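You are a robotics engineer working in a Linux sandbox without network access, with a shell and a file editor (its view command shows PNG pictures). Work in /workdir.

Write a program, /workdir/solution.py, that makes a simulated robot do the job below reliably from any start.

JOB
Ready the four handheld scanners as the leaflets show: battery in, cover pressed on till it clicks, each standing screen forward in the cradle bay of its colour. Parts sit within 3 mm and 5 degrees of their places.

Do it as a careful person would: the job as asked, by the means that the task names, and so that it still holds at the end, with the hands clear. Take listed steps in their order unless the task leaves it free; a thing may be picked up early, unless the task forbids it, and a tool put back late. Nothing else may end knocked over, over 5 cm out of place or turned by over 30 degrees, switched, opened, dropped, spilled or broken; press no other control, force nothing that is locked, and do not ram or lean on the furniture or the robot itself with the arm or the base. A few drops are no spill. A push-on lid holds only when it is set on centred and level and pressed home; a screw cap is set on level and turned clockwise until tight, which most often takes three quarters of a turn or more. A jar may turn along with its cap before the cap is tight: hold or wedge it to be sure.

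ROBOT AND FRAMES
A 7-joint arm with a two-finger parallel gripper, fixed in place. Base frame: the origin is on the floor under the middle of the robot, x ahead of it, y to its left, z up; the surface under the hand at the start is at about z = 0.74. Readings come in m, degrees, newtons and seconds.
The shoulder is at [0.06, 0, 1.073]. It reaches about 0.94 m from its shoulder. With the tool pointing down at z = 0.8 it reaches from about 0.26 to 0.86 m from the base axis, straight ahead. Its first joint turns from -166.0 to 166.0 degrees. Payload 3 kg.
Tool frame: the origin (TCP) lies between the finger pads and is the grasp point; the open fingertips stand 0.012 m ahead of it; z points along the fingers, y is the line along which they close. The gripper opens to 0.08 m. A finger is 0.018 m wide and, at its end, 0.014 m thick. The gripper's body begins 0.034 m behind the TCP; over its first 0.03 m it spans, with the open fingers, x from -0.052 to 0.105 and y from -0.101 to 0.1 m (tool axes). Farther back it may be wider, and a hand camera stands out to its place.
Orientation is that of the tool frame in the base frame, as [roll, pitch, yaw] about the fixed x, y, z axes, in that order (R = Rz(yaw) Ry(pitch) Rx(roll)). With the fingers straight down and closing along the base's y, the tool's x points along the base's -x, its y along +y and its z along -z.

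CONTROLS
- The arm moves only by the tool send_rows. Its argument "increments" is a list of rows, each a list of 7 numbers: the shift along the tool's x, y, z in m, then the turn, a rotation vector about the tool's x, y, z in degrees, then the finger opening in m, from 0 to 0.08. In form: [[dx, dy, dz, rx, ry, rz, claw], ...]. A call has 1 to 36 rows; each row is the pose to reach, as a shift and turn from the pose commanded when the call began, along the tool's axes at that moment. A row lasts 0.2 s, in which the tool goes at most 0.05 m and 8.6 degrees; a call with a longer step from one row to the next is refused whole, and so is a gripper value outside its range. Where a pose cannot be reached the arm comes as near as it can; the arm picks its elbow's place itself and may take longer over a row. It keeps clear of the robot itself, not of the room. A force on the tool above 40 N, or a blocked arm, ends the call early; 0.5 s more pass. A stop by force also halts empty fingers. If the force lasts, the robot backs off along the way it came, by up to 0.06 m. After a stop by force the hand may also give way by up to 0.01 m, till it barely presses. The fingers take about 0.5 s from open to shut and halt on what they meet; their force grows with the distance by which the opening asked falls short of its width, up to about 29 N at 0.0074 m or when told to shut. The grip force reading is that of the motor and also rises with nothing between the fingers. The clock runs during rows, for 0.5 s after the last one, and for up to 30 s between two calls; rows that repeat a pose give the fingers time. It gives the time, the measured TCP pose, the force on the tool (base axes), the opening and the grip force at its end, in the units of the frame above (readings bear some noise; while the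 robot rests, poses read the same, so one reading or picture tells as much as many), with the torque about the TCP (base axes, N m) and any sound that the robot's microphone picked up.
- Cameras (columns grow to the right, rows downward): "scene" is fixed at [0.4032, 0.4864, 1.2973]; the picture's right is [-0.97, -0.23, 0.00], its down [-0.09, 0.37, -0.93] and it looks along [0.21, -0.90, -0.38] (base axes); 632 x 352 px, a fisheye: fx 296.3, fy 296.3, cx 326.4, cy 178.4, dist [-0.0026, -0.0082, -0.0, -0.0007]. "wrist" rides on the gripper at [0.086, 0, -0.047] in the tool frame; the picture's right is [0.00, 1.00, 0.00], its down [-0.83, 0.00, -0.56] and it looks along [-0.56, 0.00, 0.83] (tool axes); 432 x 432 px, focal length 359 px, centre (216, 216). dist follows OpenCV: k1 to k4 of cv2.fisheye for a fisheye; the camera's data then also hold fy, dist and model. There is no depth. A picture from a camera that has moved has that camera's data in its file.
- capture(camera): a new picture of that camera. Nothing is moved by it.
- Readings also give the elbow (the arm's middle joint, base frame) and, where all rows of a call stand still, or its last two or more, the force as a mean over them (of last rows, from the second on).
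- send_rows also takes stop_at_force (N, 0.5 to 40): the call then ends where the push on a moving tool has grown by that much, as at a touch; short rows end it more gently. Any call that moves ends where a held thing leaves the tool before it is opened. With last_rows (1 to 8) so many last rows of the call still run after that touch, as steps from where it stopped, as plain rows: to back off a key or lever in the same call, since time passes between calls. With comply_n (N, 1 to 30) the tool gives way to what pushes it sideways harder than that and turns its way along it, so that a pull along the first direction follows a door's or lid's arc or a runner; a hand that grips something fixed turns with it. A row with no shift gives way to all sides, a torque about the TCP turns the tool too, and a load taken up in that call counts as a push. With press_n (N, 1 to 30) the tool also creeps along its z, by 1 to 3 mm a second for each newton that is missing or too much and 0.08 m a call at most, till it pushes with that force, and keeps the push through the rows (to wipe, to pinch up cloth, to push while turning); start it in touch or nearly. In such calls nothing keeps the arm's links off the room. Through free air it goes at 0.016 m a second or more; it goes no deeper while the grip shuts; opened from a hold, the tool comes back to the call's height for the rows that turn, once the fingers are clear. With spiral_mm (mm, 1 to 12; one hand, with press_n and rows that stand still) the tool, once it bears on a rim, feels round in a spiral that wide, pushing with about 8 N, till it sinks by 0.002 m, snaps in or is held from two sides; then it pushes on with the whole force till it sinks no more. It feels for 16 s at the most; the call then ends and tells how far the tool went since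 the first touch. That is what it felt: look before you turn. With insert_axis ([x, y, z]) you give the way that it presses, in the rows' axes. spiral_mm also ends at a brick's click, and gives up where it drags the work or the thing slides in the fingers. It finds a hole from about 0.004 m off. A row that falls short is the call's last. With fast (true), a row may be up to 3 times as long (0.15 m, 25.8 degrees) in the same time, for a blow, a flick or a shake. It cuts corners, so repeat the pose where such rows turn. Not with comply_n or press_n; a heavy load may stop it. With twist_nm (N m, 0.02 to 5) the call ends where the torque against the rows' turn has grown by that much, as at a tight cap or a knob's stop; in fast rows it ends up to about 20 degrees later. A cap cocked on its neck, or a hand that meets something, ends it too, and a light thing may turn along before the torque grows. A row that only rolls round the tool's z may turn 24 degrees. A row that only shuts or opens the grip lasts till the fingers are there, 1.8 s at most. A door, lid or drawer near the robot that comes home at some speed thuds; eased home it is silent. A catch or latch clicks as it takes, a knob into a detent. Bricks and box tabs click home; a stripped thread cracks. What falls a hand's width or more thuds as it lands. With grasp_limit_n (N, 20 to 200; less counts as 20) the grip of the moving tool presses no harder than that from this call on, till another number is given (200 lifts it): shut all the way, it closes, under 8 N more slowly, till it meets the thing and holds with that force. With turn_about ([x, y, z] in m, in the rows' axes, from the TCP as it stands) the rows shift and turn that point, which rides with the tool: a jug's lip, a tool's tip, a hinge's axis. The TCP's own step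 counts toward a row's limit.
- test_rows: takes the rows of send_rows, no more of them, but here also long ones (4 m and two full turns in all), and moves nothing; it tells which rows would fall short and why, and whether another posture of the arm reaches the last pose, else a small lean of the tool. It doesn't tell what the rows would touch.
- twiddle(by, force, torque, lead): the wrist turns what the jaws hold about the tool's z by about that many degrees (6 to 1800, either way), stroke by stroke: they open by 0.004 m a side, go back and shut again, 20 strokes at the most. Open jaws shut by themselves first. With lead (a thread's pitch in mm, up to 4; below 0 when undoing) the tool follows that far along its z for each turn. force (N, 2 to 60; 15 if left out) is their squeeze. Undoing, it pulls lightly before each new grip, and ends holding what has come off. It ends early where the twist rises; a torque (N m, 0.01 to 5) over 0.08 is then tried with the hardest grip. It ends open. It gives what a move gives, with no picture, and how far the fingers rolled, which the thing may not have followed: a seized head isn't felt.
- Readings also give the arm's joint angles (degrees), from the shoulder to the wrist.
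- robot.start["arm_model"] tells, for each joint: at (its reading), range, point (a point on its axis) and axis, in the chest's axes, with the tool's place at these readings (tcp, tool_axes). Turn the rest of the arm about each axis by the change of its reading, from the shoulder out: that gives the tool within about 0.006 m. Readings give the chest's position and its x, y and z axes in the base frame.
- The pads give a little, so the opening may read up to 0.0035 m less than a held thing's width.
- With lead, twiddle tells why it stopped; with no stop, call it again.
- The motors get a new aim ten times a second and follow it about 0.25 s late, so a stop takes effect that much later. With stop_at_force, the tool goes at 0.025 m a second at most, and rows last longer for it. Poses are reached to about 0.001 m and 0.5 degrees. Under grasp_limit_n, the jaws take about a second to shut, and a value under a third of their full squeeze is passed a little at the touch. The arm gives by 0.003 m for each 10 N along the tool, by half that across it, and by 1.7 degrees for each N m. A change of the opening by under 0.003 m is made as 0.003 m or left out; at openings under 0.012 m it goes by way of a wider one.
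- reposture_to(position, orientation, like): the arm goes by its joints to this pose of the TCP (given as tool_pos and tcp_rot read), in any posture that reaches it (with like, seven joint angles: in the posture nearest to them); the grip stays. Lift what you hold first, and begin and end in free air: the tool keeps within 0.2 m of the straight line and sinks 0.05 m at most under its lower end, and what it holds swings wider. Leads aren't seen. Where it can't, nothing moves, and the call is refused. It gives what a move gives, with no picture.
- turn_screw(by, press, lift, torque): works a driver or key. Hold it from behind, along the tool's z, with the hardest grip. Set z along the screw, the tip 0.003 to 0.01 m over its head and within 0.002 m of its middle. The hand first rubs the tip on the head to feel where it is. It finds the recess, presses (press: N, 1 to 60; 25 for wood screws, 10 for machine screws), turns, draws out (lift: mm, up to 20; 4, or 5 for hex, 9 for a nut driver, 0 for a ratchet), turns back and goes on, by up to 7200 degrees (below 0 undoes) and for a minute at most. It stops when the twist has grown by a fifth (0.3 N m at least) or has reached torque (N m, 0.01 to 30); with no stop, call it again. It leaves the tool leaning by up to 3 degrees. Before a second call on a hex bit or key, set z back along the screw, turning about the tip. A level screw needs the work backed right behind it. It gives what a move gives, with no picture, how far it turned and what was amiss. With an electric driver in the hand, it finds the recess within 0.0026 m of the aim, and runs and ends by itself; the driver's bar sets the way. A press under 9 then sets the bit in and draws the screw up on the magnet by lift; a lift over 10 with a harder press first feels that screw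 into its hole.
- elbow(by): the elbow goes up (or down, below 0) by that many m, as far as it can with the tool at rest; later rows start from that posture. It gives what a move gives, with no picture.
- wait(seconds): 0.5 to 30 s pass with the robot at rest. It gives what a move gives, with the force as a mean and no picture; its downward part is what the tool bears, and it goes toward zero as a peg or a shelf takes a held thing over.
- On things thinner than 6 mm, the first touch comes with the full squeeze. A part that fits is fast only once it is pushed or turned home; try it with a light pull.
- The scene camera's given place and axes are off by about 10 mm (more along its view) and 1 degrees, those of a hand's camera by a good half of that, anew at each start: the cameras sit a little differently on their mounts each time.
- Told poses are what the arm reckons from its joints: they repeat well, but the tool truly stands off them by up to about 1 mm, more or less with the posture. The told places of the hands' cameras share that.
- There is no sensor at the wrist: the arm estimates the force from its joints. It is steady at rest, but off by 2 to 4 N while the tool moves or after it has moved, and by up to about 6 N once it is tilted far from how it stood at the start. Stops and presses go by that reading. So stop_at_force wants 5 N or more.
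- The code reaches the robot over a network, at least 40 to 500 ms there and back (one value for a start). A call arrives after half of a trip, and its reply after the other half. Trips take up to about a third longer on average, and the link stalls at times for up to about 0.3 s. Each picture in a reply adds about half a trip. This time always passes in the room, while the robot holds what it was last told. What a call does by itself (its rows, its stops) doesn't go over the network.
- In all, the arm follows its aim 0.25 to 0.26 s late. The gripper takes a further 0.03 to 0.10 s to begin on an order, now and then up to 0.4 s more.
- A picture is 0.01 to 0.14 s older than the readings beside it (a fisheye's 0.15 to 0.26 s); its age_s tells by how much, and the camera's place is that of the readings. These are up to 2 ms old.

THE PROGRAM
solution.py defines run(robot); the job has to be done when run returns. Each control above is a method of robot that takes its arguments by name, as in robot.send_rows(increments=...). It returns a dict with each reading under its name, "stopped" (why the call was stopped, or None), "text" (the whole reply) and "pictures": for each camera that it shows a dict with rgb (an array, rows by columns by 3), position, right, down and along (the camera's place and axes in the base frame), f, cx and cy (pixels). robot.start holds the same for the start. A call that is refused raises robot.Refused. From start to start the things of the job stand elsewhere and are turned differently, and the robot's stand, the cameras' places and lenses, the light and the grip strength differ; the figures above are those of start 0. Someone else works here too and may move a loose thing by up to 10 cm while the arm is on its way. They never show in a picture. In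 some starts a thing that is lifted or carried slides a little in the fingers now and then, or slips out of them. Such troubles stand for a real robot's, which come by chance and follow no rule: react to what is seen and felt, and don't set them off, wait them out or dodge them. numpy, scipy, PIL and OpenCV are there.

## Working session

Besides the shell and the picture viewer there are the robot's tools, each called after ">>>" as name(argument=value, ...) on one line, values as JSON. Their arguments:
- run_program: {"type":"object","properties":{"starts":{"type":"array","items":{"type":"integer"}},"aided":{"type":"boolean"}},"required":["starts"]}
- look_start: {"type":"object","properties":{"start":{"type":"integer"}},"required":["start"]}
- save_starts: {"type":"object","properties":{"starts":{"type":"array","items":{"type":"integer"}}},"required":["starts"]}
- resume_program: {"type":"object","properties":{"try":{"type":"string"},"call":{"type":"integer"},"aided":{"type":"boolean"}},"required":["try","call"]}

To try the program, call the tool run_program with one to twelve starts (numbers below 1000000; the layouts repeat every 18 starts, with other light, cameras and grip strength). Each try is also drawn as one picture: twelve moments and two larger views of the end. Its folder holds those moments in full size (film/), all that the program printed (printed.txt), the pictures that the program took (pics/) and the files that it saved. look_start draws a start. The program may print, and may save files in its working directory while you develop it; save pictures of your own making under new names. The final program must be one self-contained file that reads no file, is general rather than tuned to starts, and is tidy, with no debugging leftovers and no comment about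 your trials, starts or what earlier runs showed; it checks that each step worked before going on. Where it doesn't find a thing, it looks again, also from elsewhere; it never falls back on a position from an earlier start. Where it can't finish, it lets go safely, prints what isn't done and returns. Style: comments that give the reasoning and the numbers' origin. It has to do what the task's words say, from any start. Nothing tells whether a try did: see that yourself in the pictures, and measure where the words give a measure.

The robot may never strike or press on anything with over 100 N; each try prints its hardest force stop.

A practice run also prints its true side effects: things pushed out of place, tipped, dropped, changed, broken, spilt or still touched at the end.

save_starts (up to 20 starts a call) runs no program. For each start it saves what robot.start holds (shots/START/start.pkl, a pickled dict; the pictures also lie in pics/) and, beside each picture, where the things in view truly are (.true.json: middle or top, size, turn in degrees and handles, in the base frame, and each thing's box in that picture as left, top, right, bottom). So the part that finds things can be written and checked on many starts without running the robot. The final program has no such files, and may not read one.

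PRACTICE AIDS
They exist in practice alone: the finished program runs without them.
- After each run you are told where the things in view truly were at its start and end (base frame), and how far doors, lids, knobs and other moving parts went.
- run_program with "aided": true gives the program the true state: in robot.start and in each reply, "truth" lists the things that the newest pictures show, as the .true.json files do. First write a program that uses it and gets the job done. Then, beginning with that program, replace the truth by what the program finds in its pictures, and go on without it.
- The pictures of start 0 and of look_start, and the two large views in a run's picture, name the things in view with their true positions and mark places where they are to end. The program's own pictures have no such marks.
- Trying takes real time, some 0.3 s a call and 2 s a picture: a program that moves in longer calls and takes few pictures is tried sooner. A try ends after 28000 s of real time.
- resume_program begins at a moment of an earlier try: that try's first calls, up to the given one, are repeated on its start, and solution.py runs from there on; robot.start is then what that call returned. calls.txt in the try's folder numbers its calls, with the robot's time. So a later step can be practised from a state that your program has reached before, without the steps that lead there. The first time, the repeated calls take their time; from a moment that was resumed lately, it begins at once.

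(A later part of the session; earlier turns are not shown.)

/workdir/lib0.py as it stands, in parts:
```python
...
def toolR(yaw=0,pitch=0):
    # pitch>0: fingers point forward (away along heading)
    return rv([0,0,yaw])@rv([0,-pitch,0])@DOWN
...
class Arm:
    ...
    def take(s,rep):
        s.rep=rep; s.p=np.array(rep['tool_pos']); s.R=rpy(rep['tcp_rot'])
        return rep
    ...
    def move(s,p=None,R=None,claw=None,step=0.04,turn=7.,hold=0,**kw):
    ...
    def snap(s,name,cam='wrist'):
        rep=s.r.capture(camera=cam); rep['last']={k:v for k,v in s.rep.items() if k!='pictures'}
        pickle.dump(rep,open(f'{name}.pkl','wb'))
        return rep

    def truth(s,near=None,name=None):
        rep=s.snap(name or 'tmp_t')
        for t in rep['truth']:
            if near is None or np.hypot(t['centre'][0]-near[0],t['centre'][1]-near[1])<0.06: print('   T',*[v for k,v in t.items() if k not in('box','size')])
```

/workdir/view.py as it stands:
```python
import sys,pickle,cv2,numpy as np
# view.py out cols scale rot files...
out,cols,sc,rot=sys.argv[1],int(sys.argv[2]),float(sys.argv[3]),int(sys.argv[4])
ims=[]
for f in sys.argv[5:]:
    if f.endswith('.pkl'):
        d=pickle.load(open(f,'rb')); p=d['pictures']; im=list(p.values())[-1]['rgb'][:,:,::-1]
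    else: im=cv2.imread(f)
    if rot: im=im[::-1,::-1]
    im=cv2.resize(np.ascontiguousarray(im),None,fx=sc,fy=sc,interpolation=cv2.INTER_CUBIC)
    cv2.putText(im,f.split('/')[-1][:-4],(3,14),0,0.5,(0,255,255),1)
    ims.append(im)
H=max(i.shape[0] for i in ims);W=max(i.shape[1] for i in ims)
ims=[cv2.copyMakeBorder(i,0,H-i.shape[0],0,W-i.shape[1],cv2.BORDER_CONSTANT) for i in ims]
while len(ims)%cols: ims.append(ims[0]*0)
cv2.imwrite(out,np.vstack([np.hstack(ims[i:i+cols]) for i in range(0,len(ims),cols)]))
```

```bash
cd /workdir; R=$(ls -d runs/* | tail -1); echo $R; grep -v -e battery $R/printed.txt | cut -c1-200; python3 view.py tmp/a.png 4 0.75 1 $R/a*.pkl
```

```text
runs/006_start0
mv [0.5139 0.0628 0.82  ] err [ 0.  -0.4 -0.3] [-0.  -0.  -0.5] F [-1.2, 1.3, 1.5] M [-0.16, -0.14, 0.1] o 0.0717 0.1 q [  8  15   0 145   0  20   5] t 46.0 
mv [0.5139 0.0628 0.7562] err [0.2 0.6 0.5] [ 0.01 -0.1  -0.  ] F [-0.6, 1.8, 1.0] M [-0.24, -0.05, -0.11] o 0.0717 0.0 q [  8  26   0 143   0  12   5] t 47.5 
mv [0.5141 0.0634 0.7567] err [-0.3 -0.2 -0.2] [-0.2  -0.01  0.4 ] F [-1.2, 1.6, 1.8] M [-0.25, 0.12, -0.08] o 0.0561 29.2 q [  8  26   0 143   0  12   5] t 48.7 ['mean force: [-0.52, 1.4, 0.58]']
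mv [0.5139 0.0628 0.8   ] err [ 0.   0.1 -0.5] [ 0.29  0.12 -0.1 ] F [-1.2, 2.5, -1.6] M [-0.25, -0.15, 0.02] o 0.0561 28.9 q [  7  18   1 144   0  18   4] t 49.9 
   T yellow handheld scanner [0.513, 0.063, 0.795] -88.0 1 [0.783, 0.808]
mv [0.42 0.   0.8 ] err [ 0.  -0.5  0.4] [-0.  -0.1 -0.1] F [-0.8, 2.1, -1.8] M [-0.26, -0.05, -0.14] o 0.0561 28.8 q [-19   9  15 162 -14  10 -80] t 53.4 
mv [0.42 0.   0.8 ] err [-0.3  0.5  0.5] [-0.01 -0.1  -0.1 ] F [-0.8, 2.1, -1.9] M [-0.3, -0.02, -0.01] o 0.0559 29.2 q [ -37   11   30  161  -29   11 -154] t 56.6 
mv [0.42   0.     0.7567] err [ 0.1 -0.4 -0.1] [-0.09  0.11  0.3 ] F [-1.8, 1.7, -1.2] M [-0.21, -0.02, 0.12] o 0.0561 29.1 q [ -23   20   12  156  -48    6 -139] t 57.8 
mv [ 4.201e-01 -4.000e-04  7.566e-01] err [-0.1  0.1  0. ] [0. 0. 0.] F [-1.8, 2.0, -0.3] M [-0.25, -0.14, 0.07] o 0.0719 0.1 q [ -23   20   12  156  -48    6 -139] t 58.9 ['mean force: [-1.77, 2.01, 
mv [0.42 0.   0.82] err [ 0.1 -0.3  0.1] [ 0.01  0.1  -0.2 ] F [-0.8, 2.6, -0.3] M [-0.32, -0.1, -0.02] o 0.0719 0.0 q [ -46    6   42  162  -16   14 -163] t 59.9 
   T yellow handheld scanner [0.42, -0.001, 0.752] 85.0 0 [0.74, 0.764]
mv [0.3642 0.0049 0.82  ] err [ 0.2  0.6 -0.5] [ 0.1 -0.1 -0. ] F [-0.9, 2.6, 0.4] M [-0.25, -0.11, 0.03] o 0.0719 0.0 q [-38  -2  42 172  11  10 -96] t 63.3 
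mv [0.3642 0.0049 0.82  ] err [-0.4 -0.3  0. ] [ 0.09 -0.11  0.1 ] F [-1.3, 0.8, 0.0] M [-0.13, -0.19, -0.01] o 0.0719 0.0 q [-44  -3  49 172  14  10  -4] t 66.8 
   T yellow handheld scanner [0.42, -0.001, 0.752] 85.0 0 [0.74, 0.764]
mv [0.3642 0.0049 0.7547] err [ 0.4 -0.3  0. ] [-0.2   0.02 -0.  ] F [-0.5, 2.3, 1.1] M [-0.19, -0.02, 0.1] o 0.0719 0.1 q [-31  20  14 160 -79   5  66] t 68.7 
mv [0.3646 0.0046 0.7547] err [-0.1 -0.1  0. ] [0. 0. 0.] F [-0.6, 2.1, 1.2] M [-0.18, -0.03, 0.12] o 0.0559 28.8 q [-31  20  14 160 -79   5  66] t 69.9 ['mean force: [-0.67, 2.07, 1.13]']
mv [0.3642 0.0049 0.7712] err [-0.2  0.4 -0.2] [-0.18  0.22  0.  ] F [-1.3, 1.8, -4.4] M [-0.15, 0.01, 0.02] o 0.0559 29.1 q [-36  15  20 163 -66   6  55] t 71.0 
   T yellow handheld scanner [0.42, 0.0, 0.768] 85.0 0 [0.756, 0.78]
mv [0.364  0.0053 0.771 ] err [-0.1 -0.1  0. ] [0. 0. 0.] F [-1.5, 1.2, -1.4] M [-0.1, -0.16, 0.02] o 0.0598 0.1 q [-35  15  20 163 -66   6  55] t 72.5 ['mean force: [-1.41, 1.19, -1.77]']
mv [0.3642 0.0049 0.7547] err [ 0.6 -0.4  0.2] [ 0.29 -0.13  0.  ] F [-0.9, 2.7, 1.2] M [-0.27, -0.06, 0.02] o 0.0598 0.0 q [-30  20  13 160 -78   4  66] t 73.3 
mv [0.3648 0.0045 0.7549] err [ 0.   0.  -0.1] [ 0.1  -0.01  0.  ] F [-1.3, 3.6, 2.6] M [-0.36, -0.13, 0.03] o 0.0559 22.8 q [-30  20  13 160 -79   4  66] t 74.7 ['mean force: [-0.98, 2.75, 1.34]']
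mv [0.3642 0.0049 0.7712] err [-0.7  0.5 -0.3] [-0.08  0.21  0.1 ] F [-0.7, 1.3, -3.4] M [-0.06, 0.07, -0.08] o 0.0559 23.5 q [-34  15  19 163 -66   6  55] t 75.9 
   T yellow handheld scanner [0.418, 0.0, 0.768] 85.0 1 [0.755, 0.78]
mv [0.3642 0.0049 0.7547] err [ 0.2 -0.2  0.3] [-0.01 -0.1  -0.  ] F [-1.1, 2.0, -4.1] M [-0.2, 0.06, -0.08] o 0.0559 22.9 q [-29  20  13 160 -78   4  66] t 77.1 
mv [0.3644 0.0047 0.755 ] err [0.2 0.  0. ] [0. 0. 0.] F [-0.9, 2.3, -1.5] M [-0.23, -0.04, -0.11] o 0.0598 0.0 q [-29  20  13 160 -78   4  66] t 78.5 ['mean force: [-0.93, 2.1, -1.63]']
mv [0.3642 0.0049 0.7547] err [ 0.3 -0.2  0.2] [-0.01 -0.1  -0.  ] F [-0.8, 2.2, -1.6] M [-0.22, -0.04, -0.14] o 0.0598 0.0 q [-29  20  13 160 -78   4  66] t 79.3 
mv [0.3645 0.0047 0.7549] err [0.  0.1 0. ] [0. 0. 0.] F [-0.9, 1.7, -1.5] M [-0.18, -0.06, -0.16] o 0.0559 14.1 q [-29  20  13 160 -78   4  66] t 80.8 ['mean force: [-0.98, 2.26, -1.2]']
mv [0.3642 0.0049 0.7712] err [-0.4 -0.2 -0.6] [ 0.01  0.1  -0.  ] F [-1.0, 1.2, -3.3] M [-0.01, 0.02, -0.14] o 0.0559 14.5 q [-34  15  18 164 -66   5  55] t 81.8 
   T yellow handheld scanner [0.419, 0.0, 0.767] 85.0 0 [0.755, 0.78]
mv [0.3642 0.0049 0.7547] err [-0.   0.4  0.4] [ 0.01  0.1  -0.  ] F [-2.6, 1.5, -2.8] M [0.0, -0.15, -0.05] o 0.0559 14.7 q [-29  20  12 160 -77   4  65] t 83.0 
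mv [0.3642 0.0053 0.7551] err [ 0.  -0.1  0. ] [0. 0. 0.] F [-2.7, 1.4, 0.2] M [-0.02, -0.26, -0.03] o 0.0598 0.0 q [-29  20  12 160 -77   4  65] t 84.1 ['mean force: [-2.75, 1.37, -0.09]']
mv [0.3642 0.0049 0.7547] err [ 0.3 -0.6  0.3] [ 0.01  0.1  -0.  ] F [-2.2, 1.7, 0.3] M [-0.05, -0.18, -0.05] o 0.0598 0.1 q [-29  20  12 160 -77   4  64] t 84.9 
mv [0.3645 0.0043 0.755 ] err [0.  0.1 0. ] [0. 0. 0.] F [-1.9, 1.3, 0.5] M [0.02, -0.19, -0.08] o 0.0561 11.9 q [-29  20  12 160 -77   4  65] t 86.3 ['mean force: [-2.19, 1.49, 0.62]']
mv [0.3642 0.0049 0.7712] err [-0.3  0.5 -0.4] [-0.32 -0.17 -0.  ] F [-1.4, 1.4, -2.0] M [0.05, -0.07, -0.05] o 0.0561 11.9 q [-32  15  17 163 -67   5  56] t 87.4 
   T yellow handheld scanner [0.418, 0.001, 0.761] 85.0 7 [0.74, 0.782]
mv [0.3642 0.0049 0.7547] err [0.4 0.  0.9] [ 0.17 -0.32  0.  ] F [-1.4, 1.5, -1.8] M [-0.07, -0.23, 0.02] o 0.0559 11.2 q [-28  20  11 160 -78   4  66] t 88.6 
mv [0.3646 0.0049 0.7556] err [-0.1  0.  -1.1] [0. 0. 0.] F [-1.4, 1.4, 0.3] M [0.0, -0.21, 0.02] o 0.0598 0.0 q [-27  20  11 160 -79   4  67] t 89.7 ['mean force: [-1.51, 1.35, 0.08]']
mv [0.3642 0.0049 0.7547] err [-0.4 -0.2  0.9] [ 0.01  0.1  -0.  ] F [-0.2, 2.0, -0.1] M [-0.08, -0.06, 0.01] o 0.0598 0.0 q [-28  19  12 160 -76   4  64] t 90.5 
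mv [0.3638 0.0047 0.7556] err [ 0.4  0.  -0.6] [ 0.11  0.09 -0.  ] F [0.3, 2.3, -0.4] M [-0.08, -0.04, 0.08] o 0.0561 5.7 q [-28  20  12 160 -76   4  64] t 91.9 ['mean force: [0.19, 2.17, -0.35]']
mv [0.3642 0.0049 0.7712] err [ 0.2 -0.2 -0.3] [ 0.03  0.3  -0.  ] F [-0.1, 1.5, -3.3] M [-0.06, 0.0, -0.01] o 0.0561 5.8 q [-33  15  18 164 -64   5  54] t 93.0 
   T yellow handheld scanner [0.42, 0.0, 0.76] 85.0 7 [0.74, 0.781]
mv [0.3642 0.0049 0.7547] err [-0.5  0.   1.6] [ 0.06 -0.51 -0.1 ] F [-1.8, 0.9, 1.6] M [-0.08, -0.15, -0.05] o 0.0561 6.0 q [-26  19  10 160 -78   3  67] t 94.2 
mv [0.3721 0.0042 0.7987] err [ 0.5  0.2 -1.5] [-0.06  0.41  0.  ] F [-0.4, 1.0, -0.8] M [-0.07, -0.21, 0.0] o 0.0561 5.7 q [-47   8  37 168 -38   8  33] t 95.8 
   T yellow handheld scanner [0.425, 0.0, 0.774] 85.0 18 [0.739, 0.808]
mv [0.3947 0.0022 0.8357] err [-0.   0.3  0.6] [-0.2   0.02  0.1 ] F [0.0, 2.2, -2.7] M [-0.25, -0.01, -0.01] o 0.0561 6.3 q [-60  -6  65 167  18  16  -7] t 97.7 
   T yellow handheld scanner [0.436, -0.001, 0.794] 85.0 38 [0.738, 0.849]
mv [ 4.295e-01 -8.000e-04  8.614e-01] err [-0.7 -0.7 -0.1] [ 0.39 -0.13  0.1 ] F [-1.1, 0.7, -1.9] M [-0.13, -0.04, -0.04] o 0.0561 6.4 q [-59  -8  63 162  18  23  -8] t 99.8 
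   T yellow handheld scanner [0.457, -0.003, 0.807] 85.0 54 [0.739, 0.875]
mv [ 0.4721 -0.0046  0.8726] err [0.2 1.  0.8] [-0.31 -0.07 -0.4 ] F [-0.3, 1.6, -1.2] M [-0.21, -0.01, 0.0] o 0.0561 6.1 q [-66   0  66 154   0  26   5] t 101.6 
mv [ 0.4947 -0.0065  0.8722] err [ 0.9 -0.9  0.6] [-0.   0.   0.1] F [-1.9, 2.9, 3.2] M [-0.24, -0.02, 0.09] o 0.0561 6.0 q [-68   8  65 149 -15  28  15] t 103.0 
mv [ 0.4947 -0.0065  0.9012] err [-0.4 -0.2 -1.2] [ 0.3  -0.03  0.1 ] F [0.4, 1.7, -4.6] M [-0.23, 0.16, -0.03] o 0.0561 6.3 q [-71  -4  71 150   8  32  -2] t 104.4 
mv [ 0.4943 -0.0067  0.9   ] err [-0.2  0.1 -0.1] [-0.09  0.11  0.  ] F [0.4, 1.7, -5.0] M [-0.22, 0.15, -0.01] o 0.0561 6.1 q [-71  -4  71 150   8  32  -2] t 107.5 ['mean force: [0.39, 1.76, -4.86]']
mv [ 0.4941 -0.0066  0.8999] err [-0.3  0.2  0.1] [ 0.01  0.1  -0.  ] F [-0.1, 2.0, -4.7] M [-0.22, 0.08, 0.01] o 0.0559 29.1 q [-71  -4  71 150   8  32  -2] t 108.9 ['mean force: [0.15, 1.8, -4.69]']
```

View /workdir/tmp/a.png

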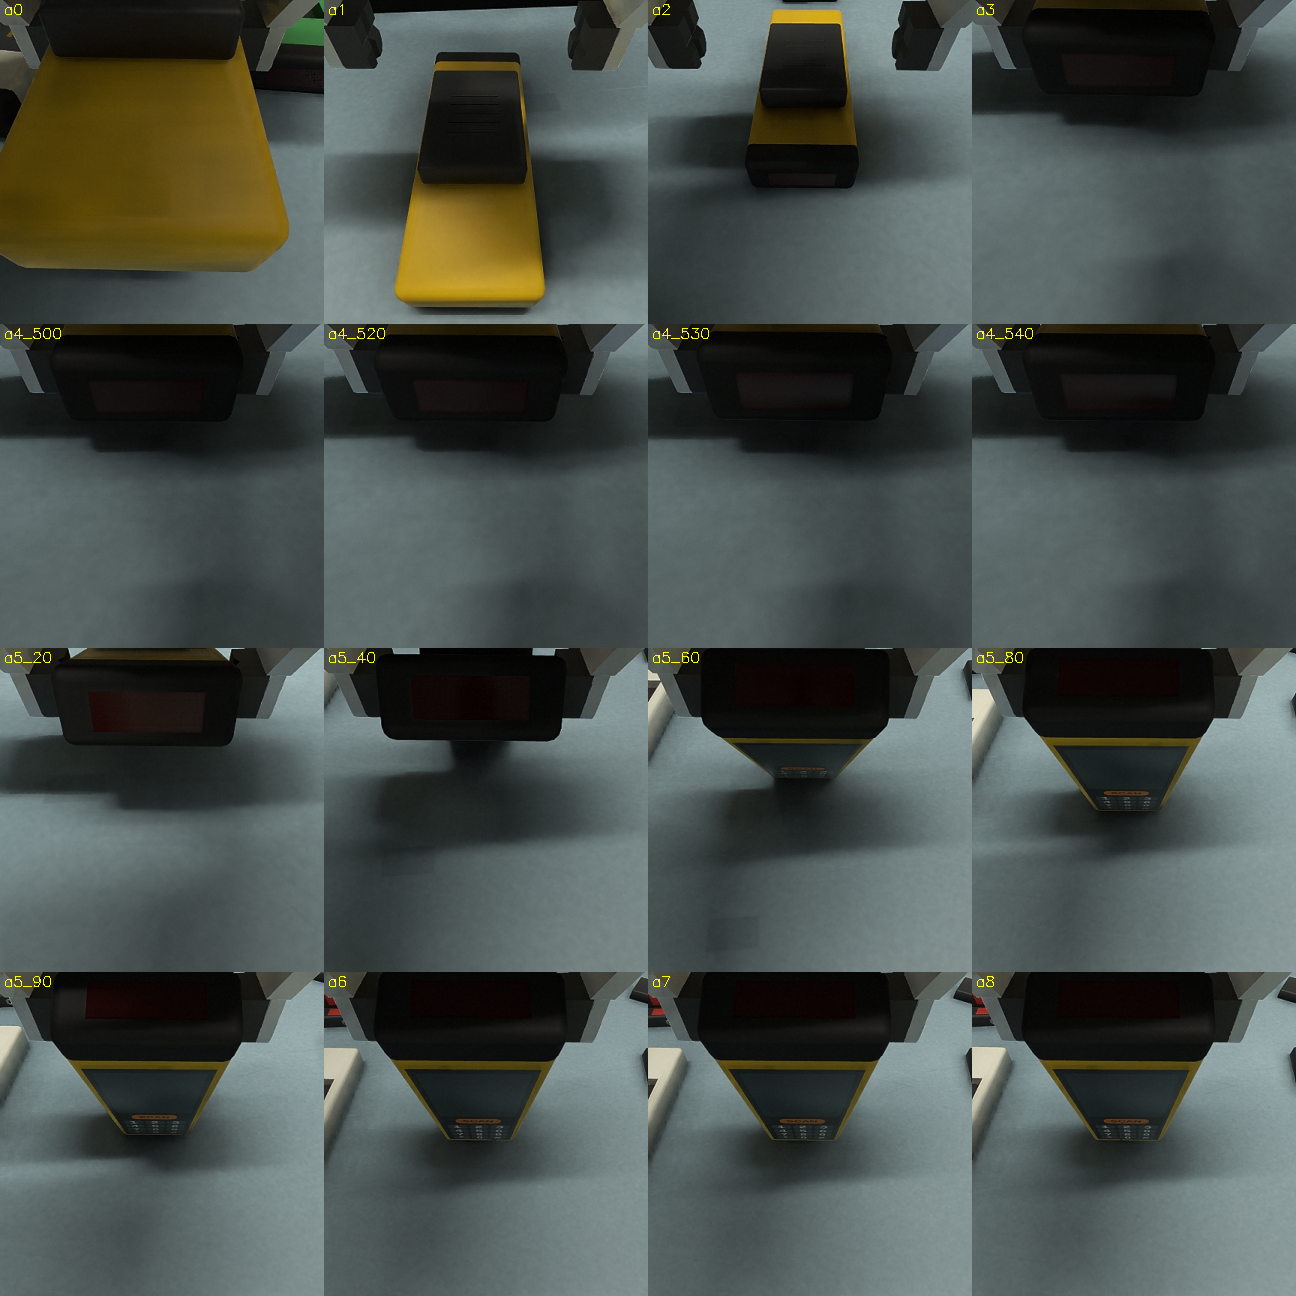

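```bash
cd /workdir; python3 -c "
import pickle
for n in ('a5_60','a5_80','a5_90','a6','a7','a8'):
    d=pickle.load(open(f'runs/006_start0/{n}.pkl','rb'))
    print(n,d['last']['tool_pos'],[(t['name'][:8],t['centre'],t['yaw'],t['tilt'],t['foot_top_z']) for t in d['truth'] if abs(t['centre'][1])<.012])
"
```

```text
a5_60 [0.4288, -0.0015, 0.8613] [('yellow h', [0.457, -0.003, 0.807], 85.0, 54, [0.739, 0.875]), ('blue bat', [0.465, -0.004, 0.817], -95.0, 54, [0.788, 0.845]), ('black ba', [0.469, -0.004, 0.821], 85.0, 54, [0.79, 0.852])]
a5_80 [0.4723, -0.0036, 0.8734] [('yellow h', [0.488, -0.005, 0.813], 85.0, 66, [0.739, 0.886]), ('blue bat', [0.498, -0.006, 0.821], -95.0, 66, [0.791, 0.851]), ('black ba', [0.503, -0.007, 0.824], 85.0, 66, [0.791, 0.857])]
a5_90 [0.4956, -0.0074, 0.8728] [('yellow h', [0.511, -0.008, 0.812], 85.0, 66, [0.739, 0.886]), ('blue bat', [0.521, -0.009, 0.821], -95.0, 66, [0.791, 0.851]), ('black ba', [0.526, -0.01, 0.824], 85.0, 66, [0.791, 0.857])]
a6 [0.4943, -0.0067, 0.9] [('yellow h', [0.508, -0.007, 0.839], 85.0, 68, [0.765, 0.913]), ('blue bat', [0.518, -0.008, 0.847], -95.0, 68, [0.817, 0.877]), ('black ba', [0.523, -0.008, 0.849], 85.0, 68, [0.816, 0.883])]
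a7 [0.4941, -0.0066, 0.8999] [('yellow h', [0.508, -0.007, 0.839], 85.0, 68, [0.765, 0.913]), ('blue bat', [0.518, -0.008, 0.847], -95.0, 68, [0.817, 0.877]), ('black ba', [0.523, -0.009, 0.849], 85.0, 68, [0.816, 0.883])]
a8 [0.4938, -0.0064, 0.9] [('yellow h', [0.507, -0.007, 0.839], 85.0, 68, [0.765, 0.913]), ('blue bat', [0.517, -0.008, 0.847], -95.0, 68, [0.817, 0.877]), ('black ba', [0.523, -0.008, 0.849], 85.0, 68, [0.816, 0.883])]
```

```bash
cd /workdir; cat > e5.py <<'E'
def run(robot):
    robot.start=robot.wait(seconds=0.5)
    a=Arm(robot); Z=0.7412
    print(robot.start['text'])
    P=np.array([0.50,0.0,0.92])
    a.move(P,toolR(0,0),claw=0.054); a.truth(P,'d0')
    r=robot.elbow(by=0.3); a.take(r); print(r['text'])
    for pitch in (15,25,30):
        a.move(P,toolR(0,pitch),turn=4); a.truth(P,'d%d'%pitch)
    a.move(claw=0.0,hold=1); rep=a.snap('d31')
    t=[t for t in rep['truth'] if t['name'].startswith('yellow')][0]
    print(t)
    pit=30-(90-t['tilt'])
    a.move(P+[0,0,0.02],toolR(0,pit)); rep=a.snap('d32')
    t=[t for t in rep['truth'] if t['name'].startswith('yellow')][0]
    print(t)
    off=a.p-np.array(t['centre'])-[0.0008,0.0007,0.0012]
    r=robot.elbow(by=0.3); a.take(r); print(r['joint angles'])
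    B=np.array([0.7808,0.2322,Z+0.016+0.075])
    a.move(B+off+[-0.1,0,0.05],toolR(0,pit)); a.truth(B,'e0')
    a.move(B+off+[0,0,0.04],toolR(0,pit)); a.move(B+off+[0,0,0.04],toolR(0,pit)); a.truth(B,'e1')
    a.move(B+off+[0,0,-0.003],toolR(0,pit),step=0.004,stop_at_force=10); a.truth(B,'e2')
    a.move(claw=0.07); a.move(a.p+[-0.01,0,0.05]); a.truth(B,'e3')
    a.move(B+[-0.12,0,0.13],toolR(0,10),claw=0.08); a.truth(B,'e4');a.snap('e5','scene')
    a.move([0.45,0.1,1.0],toolR(0,0))
    # look toward the scene camera
    a.move([0.5,0.0,1.0],toolR(100,0))
    a.move([0.5,0.05,1.0],toolR(100,60)); a.snap('f0')
    a.move([0.5,0.05,1.0],toolR(130,40)); a.snap('f1')
    a.move([0.5,0.0,1.0],toolR(100,0))
    r=robot.elbow(by=0.3); a.take(r); print(r['joint angles'])
    a.move([0.45,0.15,0.95],toolR(-13,0)); a.snap('f2','scene')
    a.move([0.45,0.15,0.95],toolR(77,0)); a.snap('f3','scene')
E
cat lib0.py e5.py > solution.py
```

```text
(no output)
```

>>> resume_program(try="runs/006_start0", call=99, aided=true)

```text
start 0: the program ran to its end; ended at 159 s after 40 calls; force stops 0; side effects: none; picture: runs/007_start0/film.png
truly, at the start (base frame, m): yellow handheld scanner middle [0.513, 0.062, 0.752], turned -88.0 degrees; blue battery middle [0.507, 0.487, 0.748], turned -6.0 degrees; red handheld scanner middle [0.691, 0.319, 0.752], turned 150.0 degrees; blue battery middle [0.664, 0.45, 0.748], turned 92.0 degrees; green handheld scanner middle [0.628, -0.019, 0.752], turned 87.0 degrees; blue battery middle [0.47, 0.343, 0.748], turned 150.0 degrees; white handheld scanner middle [0.586, 0.15, 0.752], turned 84.0 degrees; blue battery middle [0.574, 0.396, 0.748], turned 175.0 degrees; black battery cover middle [0.429, -0.211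, 0.746], turned 28.0 degrees; black battery cover middle [0.609, -0.221, 0.746], turned -104.0 degrees; black battery cover middle [0.557, -0.125, 0.746], turned -132.0 degrees; black battery cover middle [0.767, -0.279, 0.746], turned -38.0 degrees
truly, at the end (base frame, m): yellow handheld scanner middle [0.78, 0.232, 0.831], turned 90.0 degrees; blue battery middle [0.507, 0.487, 0.748], turned -6.0 degrees; red handheld scanner middle [0.691, 0.319, 0.752], turned 150.0 degrees; blue battery middle [0.664, 0.45, 0.748], turned 92.0 degrees; green handheld scanner middle [0.628, -0.019, 0.752], turned 87.0 degrees; white handheld scanner middle [0.586, 0.15, 0.752], turned 84.0 degrees; blue battery middle [0.574, 0.396, 0.748], turned 175.0 degrees; black battery cover middle [0.798, 0.232, 0.835], turned 90.0 degrees; black battery cover middle [0.767, -0.279, 0.746], turned -38.0 degrees
4, 1.6, -2.0] M [-0.23, -0.02, 0.0] o 0.0559 28.9 q [ -4  56  38  60 -32  74  30] t 129.5 
   T yellow handheld scanner [0.78, 0.232, 0.871] 90.0 90 [0.796, 0.946]
   T black battery cover [0.798, 0.232, 0.875] 90.0 90 [0.842, 0.909]
mv [0.7907 0.2319 0.8929] err [ 0.7 -0.4  3. ] [-0.1  0.2  0. ] F [0.0, -0.2, 5.2] M [-0.05, 0.1, 0.09] o 0.0559 28.2 q [ -3  59  36  62 -32  70  30] t 132.5 
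   T yellow handheld scanner [0.78, 0.232, 0.831] 90.0 90 [0.756, 0.906]
   T black battery cover [0.798, 0.232, 0.835] 90.0 90 [0.802, 0.868]
mv [0.7914 0.2315 0.8959] err [-0.3  0.  -1. ] [-0.  -0.1  0. ] F [-0.3, 0.4, 1.8] M [0.05, -0.04, 0.04] o 0.07 0.1 q [ -3  59  36  62 -32  70  30] t 134.9 ['mean force: [-0.08, 0.5, 1.26]']
mv [0.7811 0.2315 0.9449] err [-1.3  0.  -3.3] [ 0.3 -0.3 -0. ] F [-1.6, 2.3, -0.4] M [-0.23, -0.11, 0.05] o 0.07 0.1 q [ -5  53  38  66 -30  71  31] t 135.9 
   T yellow handheld scanner [0.78, 0.232, 0.831] 90.0 90 [0.756, 0.906]
   T black battery cover [0.798, 0.232, 0.835] 90.0 90 [0.802, 0.868]
mv [0.6608 0.2322 0.9622] err [0.4 1.1 0.3] [-0.1  -0.1  -0.22] F [0.4, 2.6, 0.3] M [-0.24, -0.02, -0.02] o 0.0799 0.1 q [-19  26  44 111 -32  44  42] t 137.7 
   T yellow handheld scanner [0.78, 0.232, 0.831] 90.0 90 [0.756, 0.906]
   T black battery cover [0.798, 0.232, 0.835] 90.0 90 [0.802, 0.868]
mv [0.45 0.1  1.  ] err [ 0.2 -0.6  0.2] [ 0.4 -0.3  0.4] F [-1.6, 2.0, 0.8] M [-0.16, -0.24, -0.05] o 0.0799 0.1 q [-29 -26  43 150  23  52  -4] t 140.2 
mv [0.5 0.  1. ] err [-0.2 -0.6  0.4] [-0.42  0.64 -0.3 ] F [-1.6, 1.2, 0.2] M [-0.11, -0.22, -0.07] o 0.0799 0.1 q [ -22  -14   22  144    6   50 -104] t 143.8 
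mv [0.5  0.05 1.  ] err [ 0.6 -0.1  0.5] [-0.09 -0.07  0.11] F [-1.7, 1.2, -1.4] M [0.07, 0.08, -0.17] o 0.0799 0.2 q [ -21    3    7  133   52   83 -141] t 146.2 
mv [0.5  0.05 1.  ] err [-0.3  0.2 -0.4] [ 0.3  -0.05 -0.19] F [-2.6, 2.2, -0.1] M [-0.2, -0.05, -0.09] o 0.0799 0.1 q [ -16    4   10  125   27   82 -146] t 148.3 
mv [0.5 0.  1. ] err [-0.2  0.1  0.7] [ 0.1   0.02 -0.1 ] F [-0.6, 1.8, 0.5] M [-0.17, -0.09, -0.07] o 0.0799 0.0 q [ -17  -14   16  144    5   49 -104] t 150.7 
[-16.5, -13.5, 16.5, 144.3, 5.2, 48.9, -104.0]
mv [0.45 0.15 0.95] err [ 0.2 -1.  -1. ] [-0.31 -0.44 -0.  ] F [-1.8, 2.4, 1.4] M [-0.24, -0.27, -0.01] o 0.0799 0.1 q [-25 -16  48 151  17  41  21] t 155.7 
mv [0.45 0.15 0.95] err [0.1 0.5 0.1] [-0.05  0.22  0.2 ] F [-1.4, 3.8, 0.3] M [-0.36, -0.26, -0.12] o 0.0799 0.1 q [-12 -13  34 151  11  41 -64] t 159.1
```

```bash
cd /workdir; R=$(ls -d runs/* | tail -1); echo $R; tail -3 runs/006_start0/calls.txt; grep -v -e 'T b' $R/printed.txt | cut -c1-220 | head -70; python3 view.py tmp/a.png 4 0.9 1 $R/d3[02].pkl $R/e[0-4].pkl $R/f[01].pkl
```

```text
runs/007_start0
97 107.6 s capture
98 108.9 s send_rows
99 109.0 s capture
time: 110.2
tool_pos: [0.4938, -0.0062, 0.9002]
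tcp_rot: [179.8, -0.2, 175.1]
wrist_force: [0.0, 2.0, -4.5]
mean force: [-0.01, 1.93, -4.63]
moment: [-0.25, 0.08, 0.03]
opening: 0.0559
finger_force: 28.6
joint angles: [-71.1, -4.2, 71.3, 149.7, 8.0, 32.1, -1.8]
elbow: [0.1349, 0.0219, 1.3901]
chest position: [-0.0, 0.0002, 1.0728]
chest axes: [[1.0, 0.0, 0.0], [0.0, 1.0, 0.0], [0.0, 0.0, 1.0]]
mv [0.5  0.   0.92] err [ 0.   0.  -0.3] [-0.  -0.1 -0.1] F [-1.8, 2.0, -3.4] M [-0.22, -0.16, -0.09] o 0.0561 8.5 q [-66  -9  68 148  14  36 -10] t 111.6 
   T yellow handheld scanner [0.514, 0.0, 0.858] 90.0 68 [0.784, 0.932]
time: 112.8
tool_pos: [0.5, -0.0001, 0.9196]
tcp_rot: [-180.0, 0.1, 179.9]
wrist_force: [-1.6, 2.2, -3.4]
moment: [-0.26, -0.16, -0.07]
opening: 0.0561
finger_force: 9.2
joint angles: [-66.5, -8.7, 68.0, 148.1, 13.8, 35.9, -9.9]
elbow: [0.1229, 0.046, 1.39]
out of reach, approached as far as the arm can: row 1
chest position: [-0.0, 0.0002, 1.0728]
chest axes: [[1.0, 0.0, 0.0], [0.0, 1.0, 0.0], [0.0, 0.0, 1.0]]
mv [0.5  0.   0.92] err [0.2 0.1 0.3] [-0.29  0.2  -0.08] F [-0.6, 2.2, -2.9] M [-0.11, -0.03, -0.09] o 0.0561 8.7 q [-55 -11  61 157  30  16 -21] t 114.2 
   T yellow handheld scanner [0.528, 0.0, 0.864] 90.0 54 [0.796, 0.932]
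mv [0.5  0.   0.92] err [-0.4  0.2 -0.8] [ 0.27 -0.3   0.13] F [0.4, 1.4, -2.4] M [-0.04, 0.14, -0.05] o 0.0561 9.1 q [-38  -6  50 159  53   0 -41] t 115.6 
   T yellow handheld scanner [0.522, 0.001, 0.858] 90.0 59 [0.788, 0.929]
mv [0.5  0.   0.92] err [ 0.5 -0.1  1.2] [-0.26  0.1  -0.05] F [0.1, 2.4, -2.4] M [-0.09, 0.01, -0.17] o 0.0561 9.0 q [-73 -25  87 153  98  15 -74] t 118.0 
   T yellow handheld scanner [0.524, 0.0, 0.859] 90.0 59 [0.789, 0.93]
mv [ 5.005e-01 -1.000e-04  9.212e-01] err [-0.2  0.  -0.9] [0.09 0.2  0.05] F [-0.4, 2.6, -3.0] M [-0.15, -0.08, -0.2] o 0.0559 28.6 q [-73 -25  87 153  98  15 -74] t 119.7 ['mean force: [-0.47, 2.63, -2.95]']
{'name': 'yellow handheld scanner', 'centre': [0.523, 0.0, 0.859], 'size': [0.056, 0.15, 0.024], 'yaw': 90.0, 'tilt': 59, 'foot_top_z': [0.788, 0.929]}
mv [0.5  0.   0.94] err [-0.3  0.4 -0.1] [-0.2 -0.1  0. ] F [-0.1, 2.9, -4.2] M [-0.25, -0.08, -0.06] o 0.0559 28.7 q [-81 -35  82 144  45  53 -32] t 121.5 
{'name': 'yellow handheld scanner', 'centre': [0.489, 0.0, 0.875], 'size': [0.056, 0.15, 0.024], 'yaw': 90.0, 'tilt': 89, 'foot_top_z': [0.8, 0.95]}
[-50.8, -9.2, 51.6, 146.7, 11.4, 40.4, -8.4]
mv [0.6907 0.2319 0.9459] err [ 0.8 -1.6 -0.7] [ 0.  -0.2  0. ] F [-1.4, 1.7, -3.1] M [-0.22, -0.15, 0.01] o 0.0559 29.0 q [-16  38  44  95 -29  60  37] t 126.5 
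mv [0.7907 0.2319 0.9359] err [-1.   0.7  1.1] [-0.2  0.1  0. ] F [-0.9, 1.3, -2.3] M [-0.15, -0.13, 0.02] o 0.0559 28.7 q [ -4  56  38  61 -32  74  30] t 128.7 
mv [0.7907 0.2319 0.9359] err [0.6 0.1 0.3] [-0.1  0.1  0. ] F [0.4, 1.6, -2.0] M [-0.23, -0.02, 0.0] o 0.0559 28.9 q [ -4  56  38  60 -32  74  30] t 129.5 
   T yellow handheld scanner [0.78, 0.232, 0.871] 90.0 90 [0.796, 0.946]
mv [0.7907 0.2319 0.8929] err [ 0.7 -0.4  3. ] [-0.1  0.2  0. ] F [0.0, -0.2, 5.2] M [-0.05, 0.1, 0.09] o 0.0559 28.2 q [ -3  59  36  62 -32  70  30] t 132.5 
   T yellow handheld scanner [0.78, 0.232, 0.831] 90.0 90 [0.756, 0.906]
mv [0.7914 0.2315 0.8959] err [-0.3  0.  -1. ] [-0.  -0.1  0. ] F [-0.3, 0.4, 1.8] M [0.05, -0.04, 0.04] o 0.07 0.1 q [ -3  59  36  62 -32  70  30] t 134.9 ['mean force: [-0.08, 0.5, 1.26]']
mv [0.7811 0.2315 0.9449] err [-1.3  0.  -3.3] [ 0.3 -0.3 -0. ] F [-1.6, 2.3, -0.4] M [-0.23, -0.11, 0.05] o 0.07 0.1 q [ -5  53  38  66 -30  71  31] t 135.9 
   T yellow handheld scanner [0.78, 0.232, 0.831] 90.0 90 [0.756, 0.906]
mv [0.6608 0.2322 0.9622] err [0.4 1.1 0.3] [-0.1  -0.1  -0.22] F [0.4, 2.6, 0.3] M [-0.24, -0.02, -0.02] o 0.0799 0.1 q [-19  26  44 111 -32  44  42] t 137.7 
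   T yellow handheld scanner [0.78, 0.232, 0.831] 90.0 90 [0.756, 0.906]
mv [0.45 0.1  1.  ] err [ 0.2 -0.6  0.2] [ 0.4 -0.3  0.4] F [-1.6, 2.0, 0.8] M [-0.16, -0.24, -0.05] o 0.0799 0.1 q [-29 -26  43 150  23  52  -4] t 140.2 
mv [0.5 0.  1. ] err [-0.2 -0.6  0.4] [-0.42  0.64 -0.3 ] F [-1.6, 1.2, 0.2] M [-0.11, -0.22, -0.07] o 0.0799 0.1 q [ -22  -14   22  144    6   50 -104] t 143.8 
mv [0.5  0.05 1.  ] err [ 0.6 -0.1  0.5] [-0.09 -0.07  0.11] F [-1.7, 1.2, -1.4] M [0.07, 0.08, -0.17] o 0.0799 0.2 q [ -21    3    7  133   52   83 -141] t 146.2 
mv [0.5  0.05 1.  ] err [-0.3  0.2 -0.4] [ 0.3  -0.05 -0.19] F [-2.6, 2.2, -0.1] M [-0.2, -0.05, -0.09] o 0.0799 0.1 q [ -16    4   10  125   27   82 -146] t 148.3 
mv [0.5 0.  1. ] err [-0.2  0.1  0.7] [ 0.1   0.02 -0.1 ] F [-0.6, 1.8, 0.5] M [-0.17, -0.09, -0.07] o 0.0799 0.0 q [ -17  -14   16  144    5   49 -104] t 150.7 
[-16.5, -13.5, 16.5, 144.3, 5.2, 48.9, -104.0]
mv [0.45 0.15 0.95] err [ 0.2 -1.  -1. ] [-0.31 -0.44 -0.  ] F [-1.8, 2.4, 1.4] M [-0.24, -0.27, -0.01] o 0.0799 0.1 q [-25 -16  48 151  17  41  21] t 155.7 
mv [0.45 0.15 0.95] err [0.1 0.5 0.1] [-0.05  0.22  0.2 ] F [-1.4, 3.8, 0.3] M [-0.36, -0.26, -0.12] o 0.0799 0.1 q [-12 -13  34 151  11  41 -64] t 159.1 
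```

View /workdir/tmp/a.png

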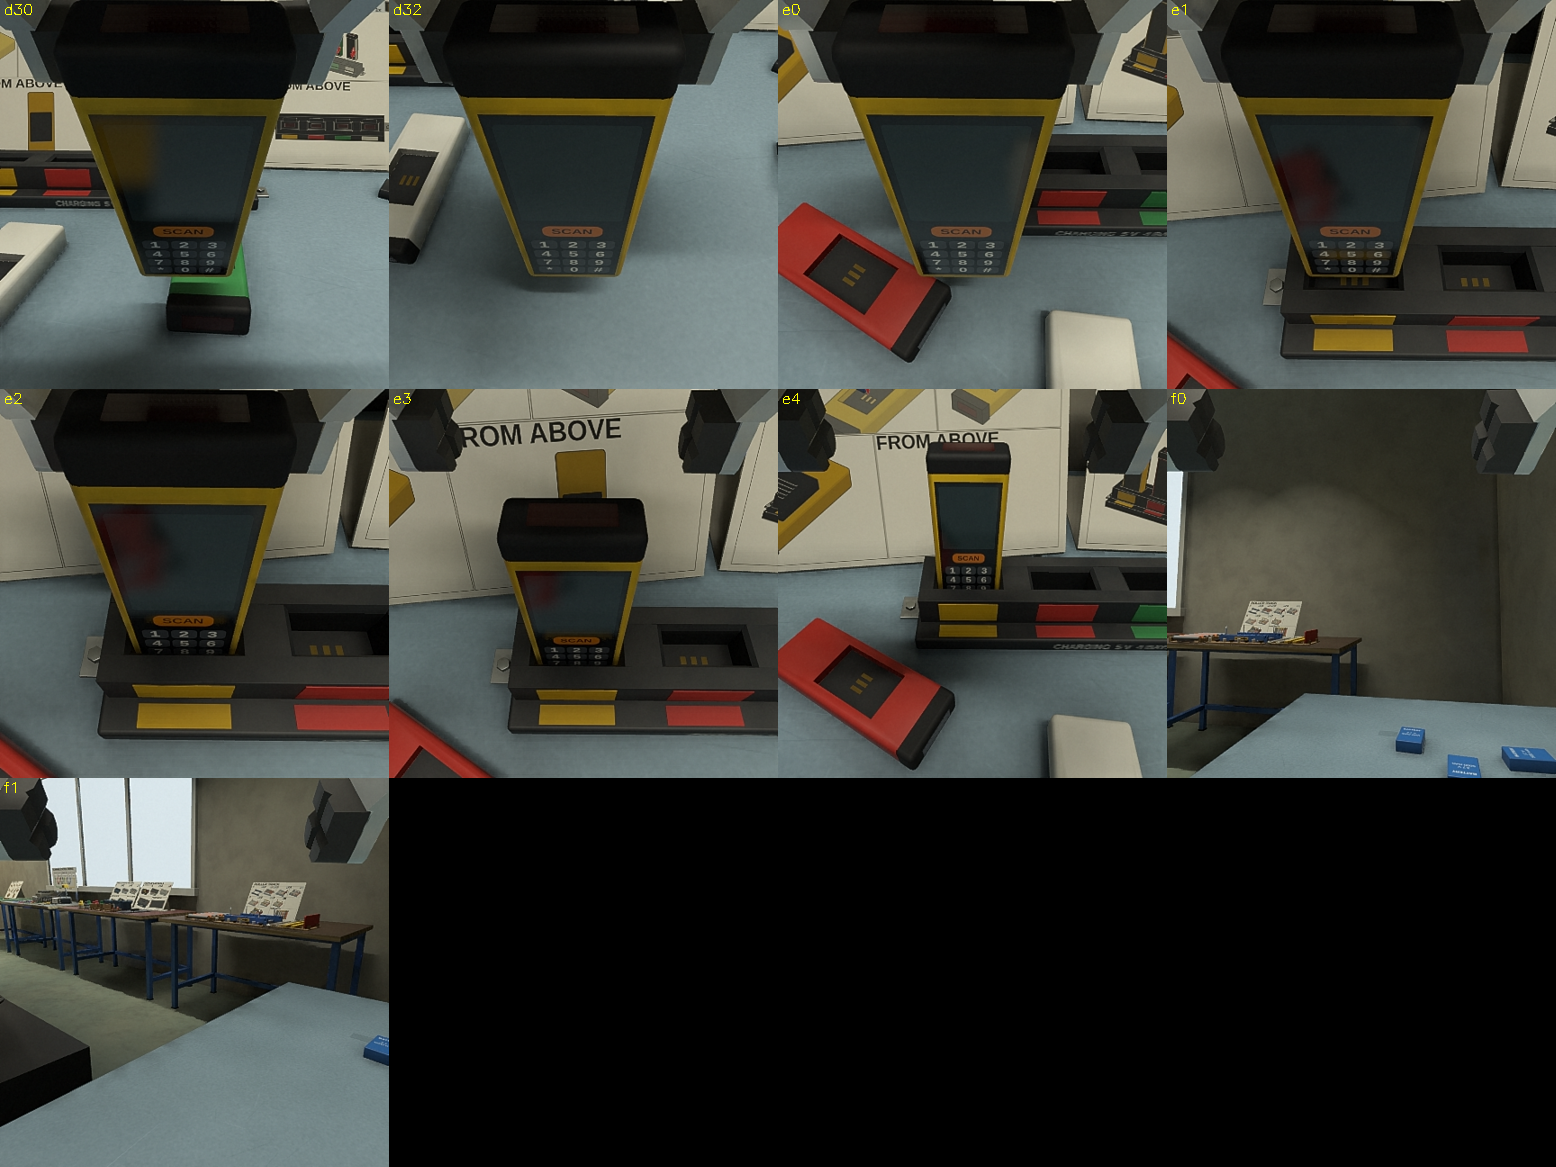

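```bash
cd /workdir; R=runs/007_start0; python3 - <<'E'
import pickle,cv2,numpy as np
ims=[]
for n in('f2','f3','e5'):
    im=pickle.load(open(f'runs/007_start0/{n}.pkl','rb'))['pictures']['scene']['rgb'][100:352,200:500,::-1] if n!='e5' else pickle.load(open(f'runs/007_start0/{n}.pkl','rb'))['pictures']['scene']['rgb'][100:352,50:350,::-1]
    ims.append(cv2.resize(im,None,fx=2,fy=2,interpolation=cv2.INTER_CUBIC))
cv2.imwrite('tmp/a.png',np.hstack(ims))
E
cat > e6.py <<'E'
def run(robot):
    a=Arm(robot)
    def at(az,r=0.42,z=1.05): return np.array([0.06+r*np.cos(np.radians(az)),r*np.sin(np.radians(az)),z])
    az0=np.degrees(np.arctan2(a.p[1],a.p[0]-0.06))
    L=list(range(-40,101,20))
    if az0>30:L=L[::-1]
    for az in np.linspace(az0,L[0],4)[1:-1]: a.move(at(az),toolR(az,-5))
    for az in L:
        a.move(at(az),toolR(az,-5),hold=1); a.snap(f'v{az+40:03d}')
E
cat lib0.py e6.py > solution.py; sed -i 's/^        print(.mv./        if 0: print("mv"/' solution.py
```

```text
(no output)
```

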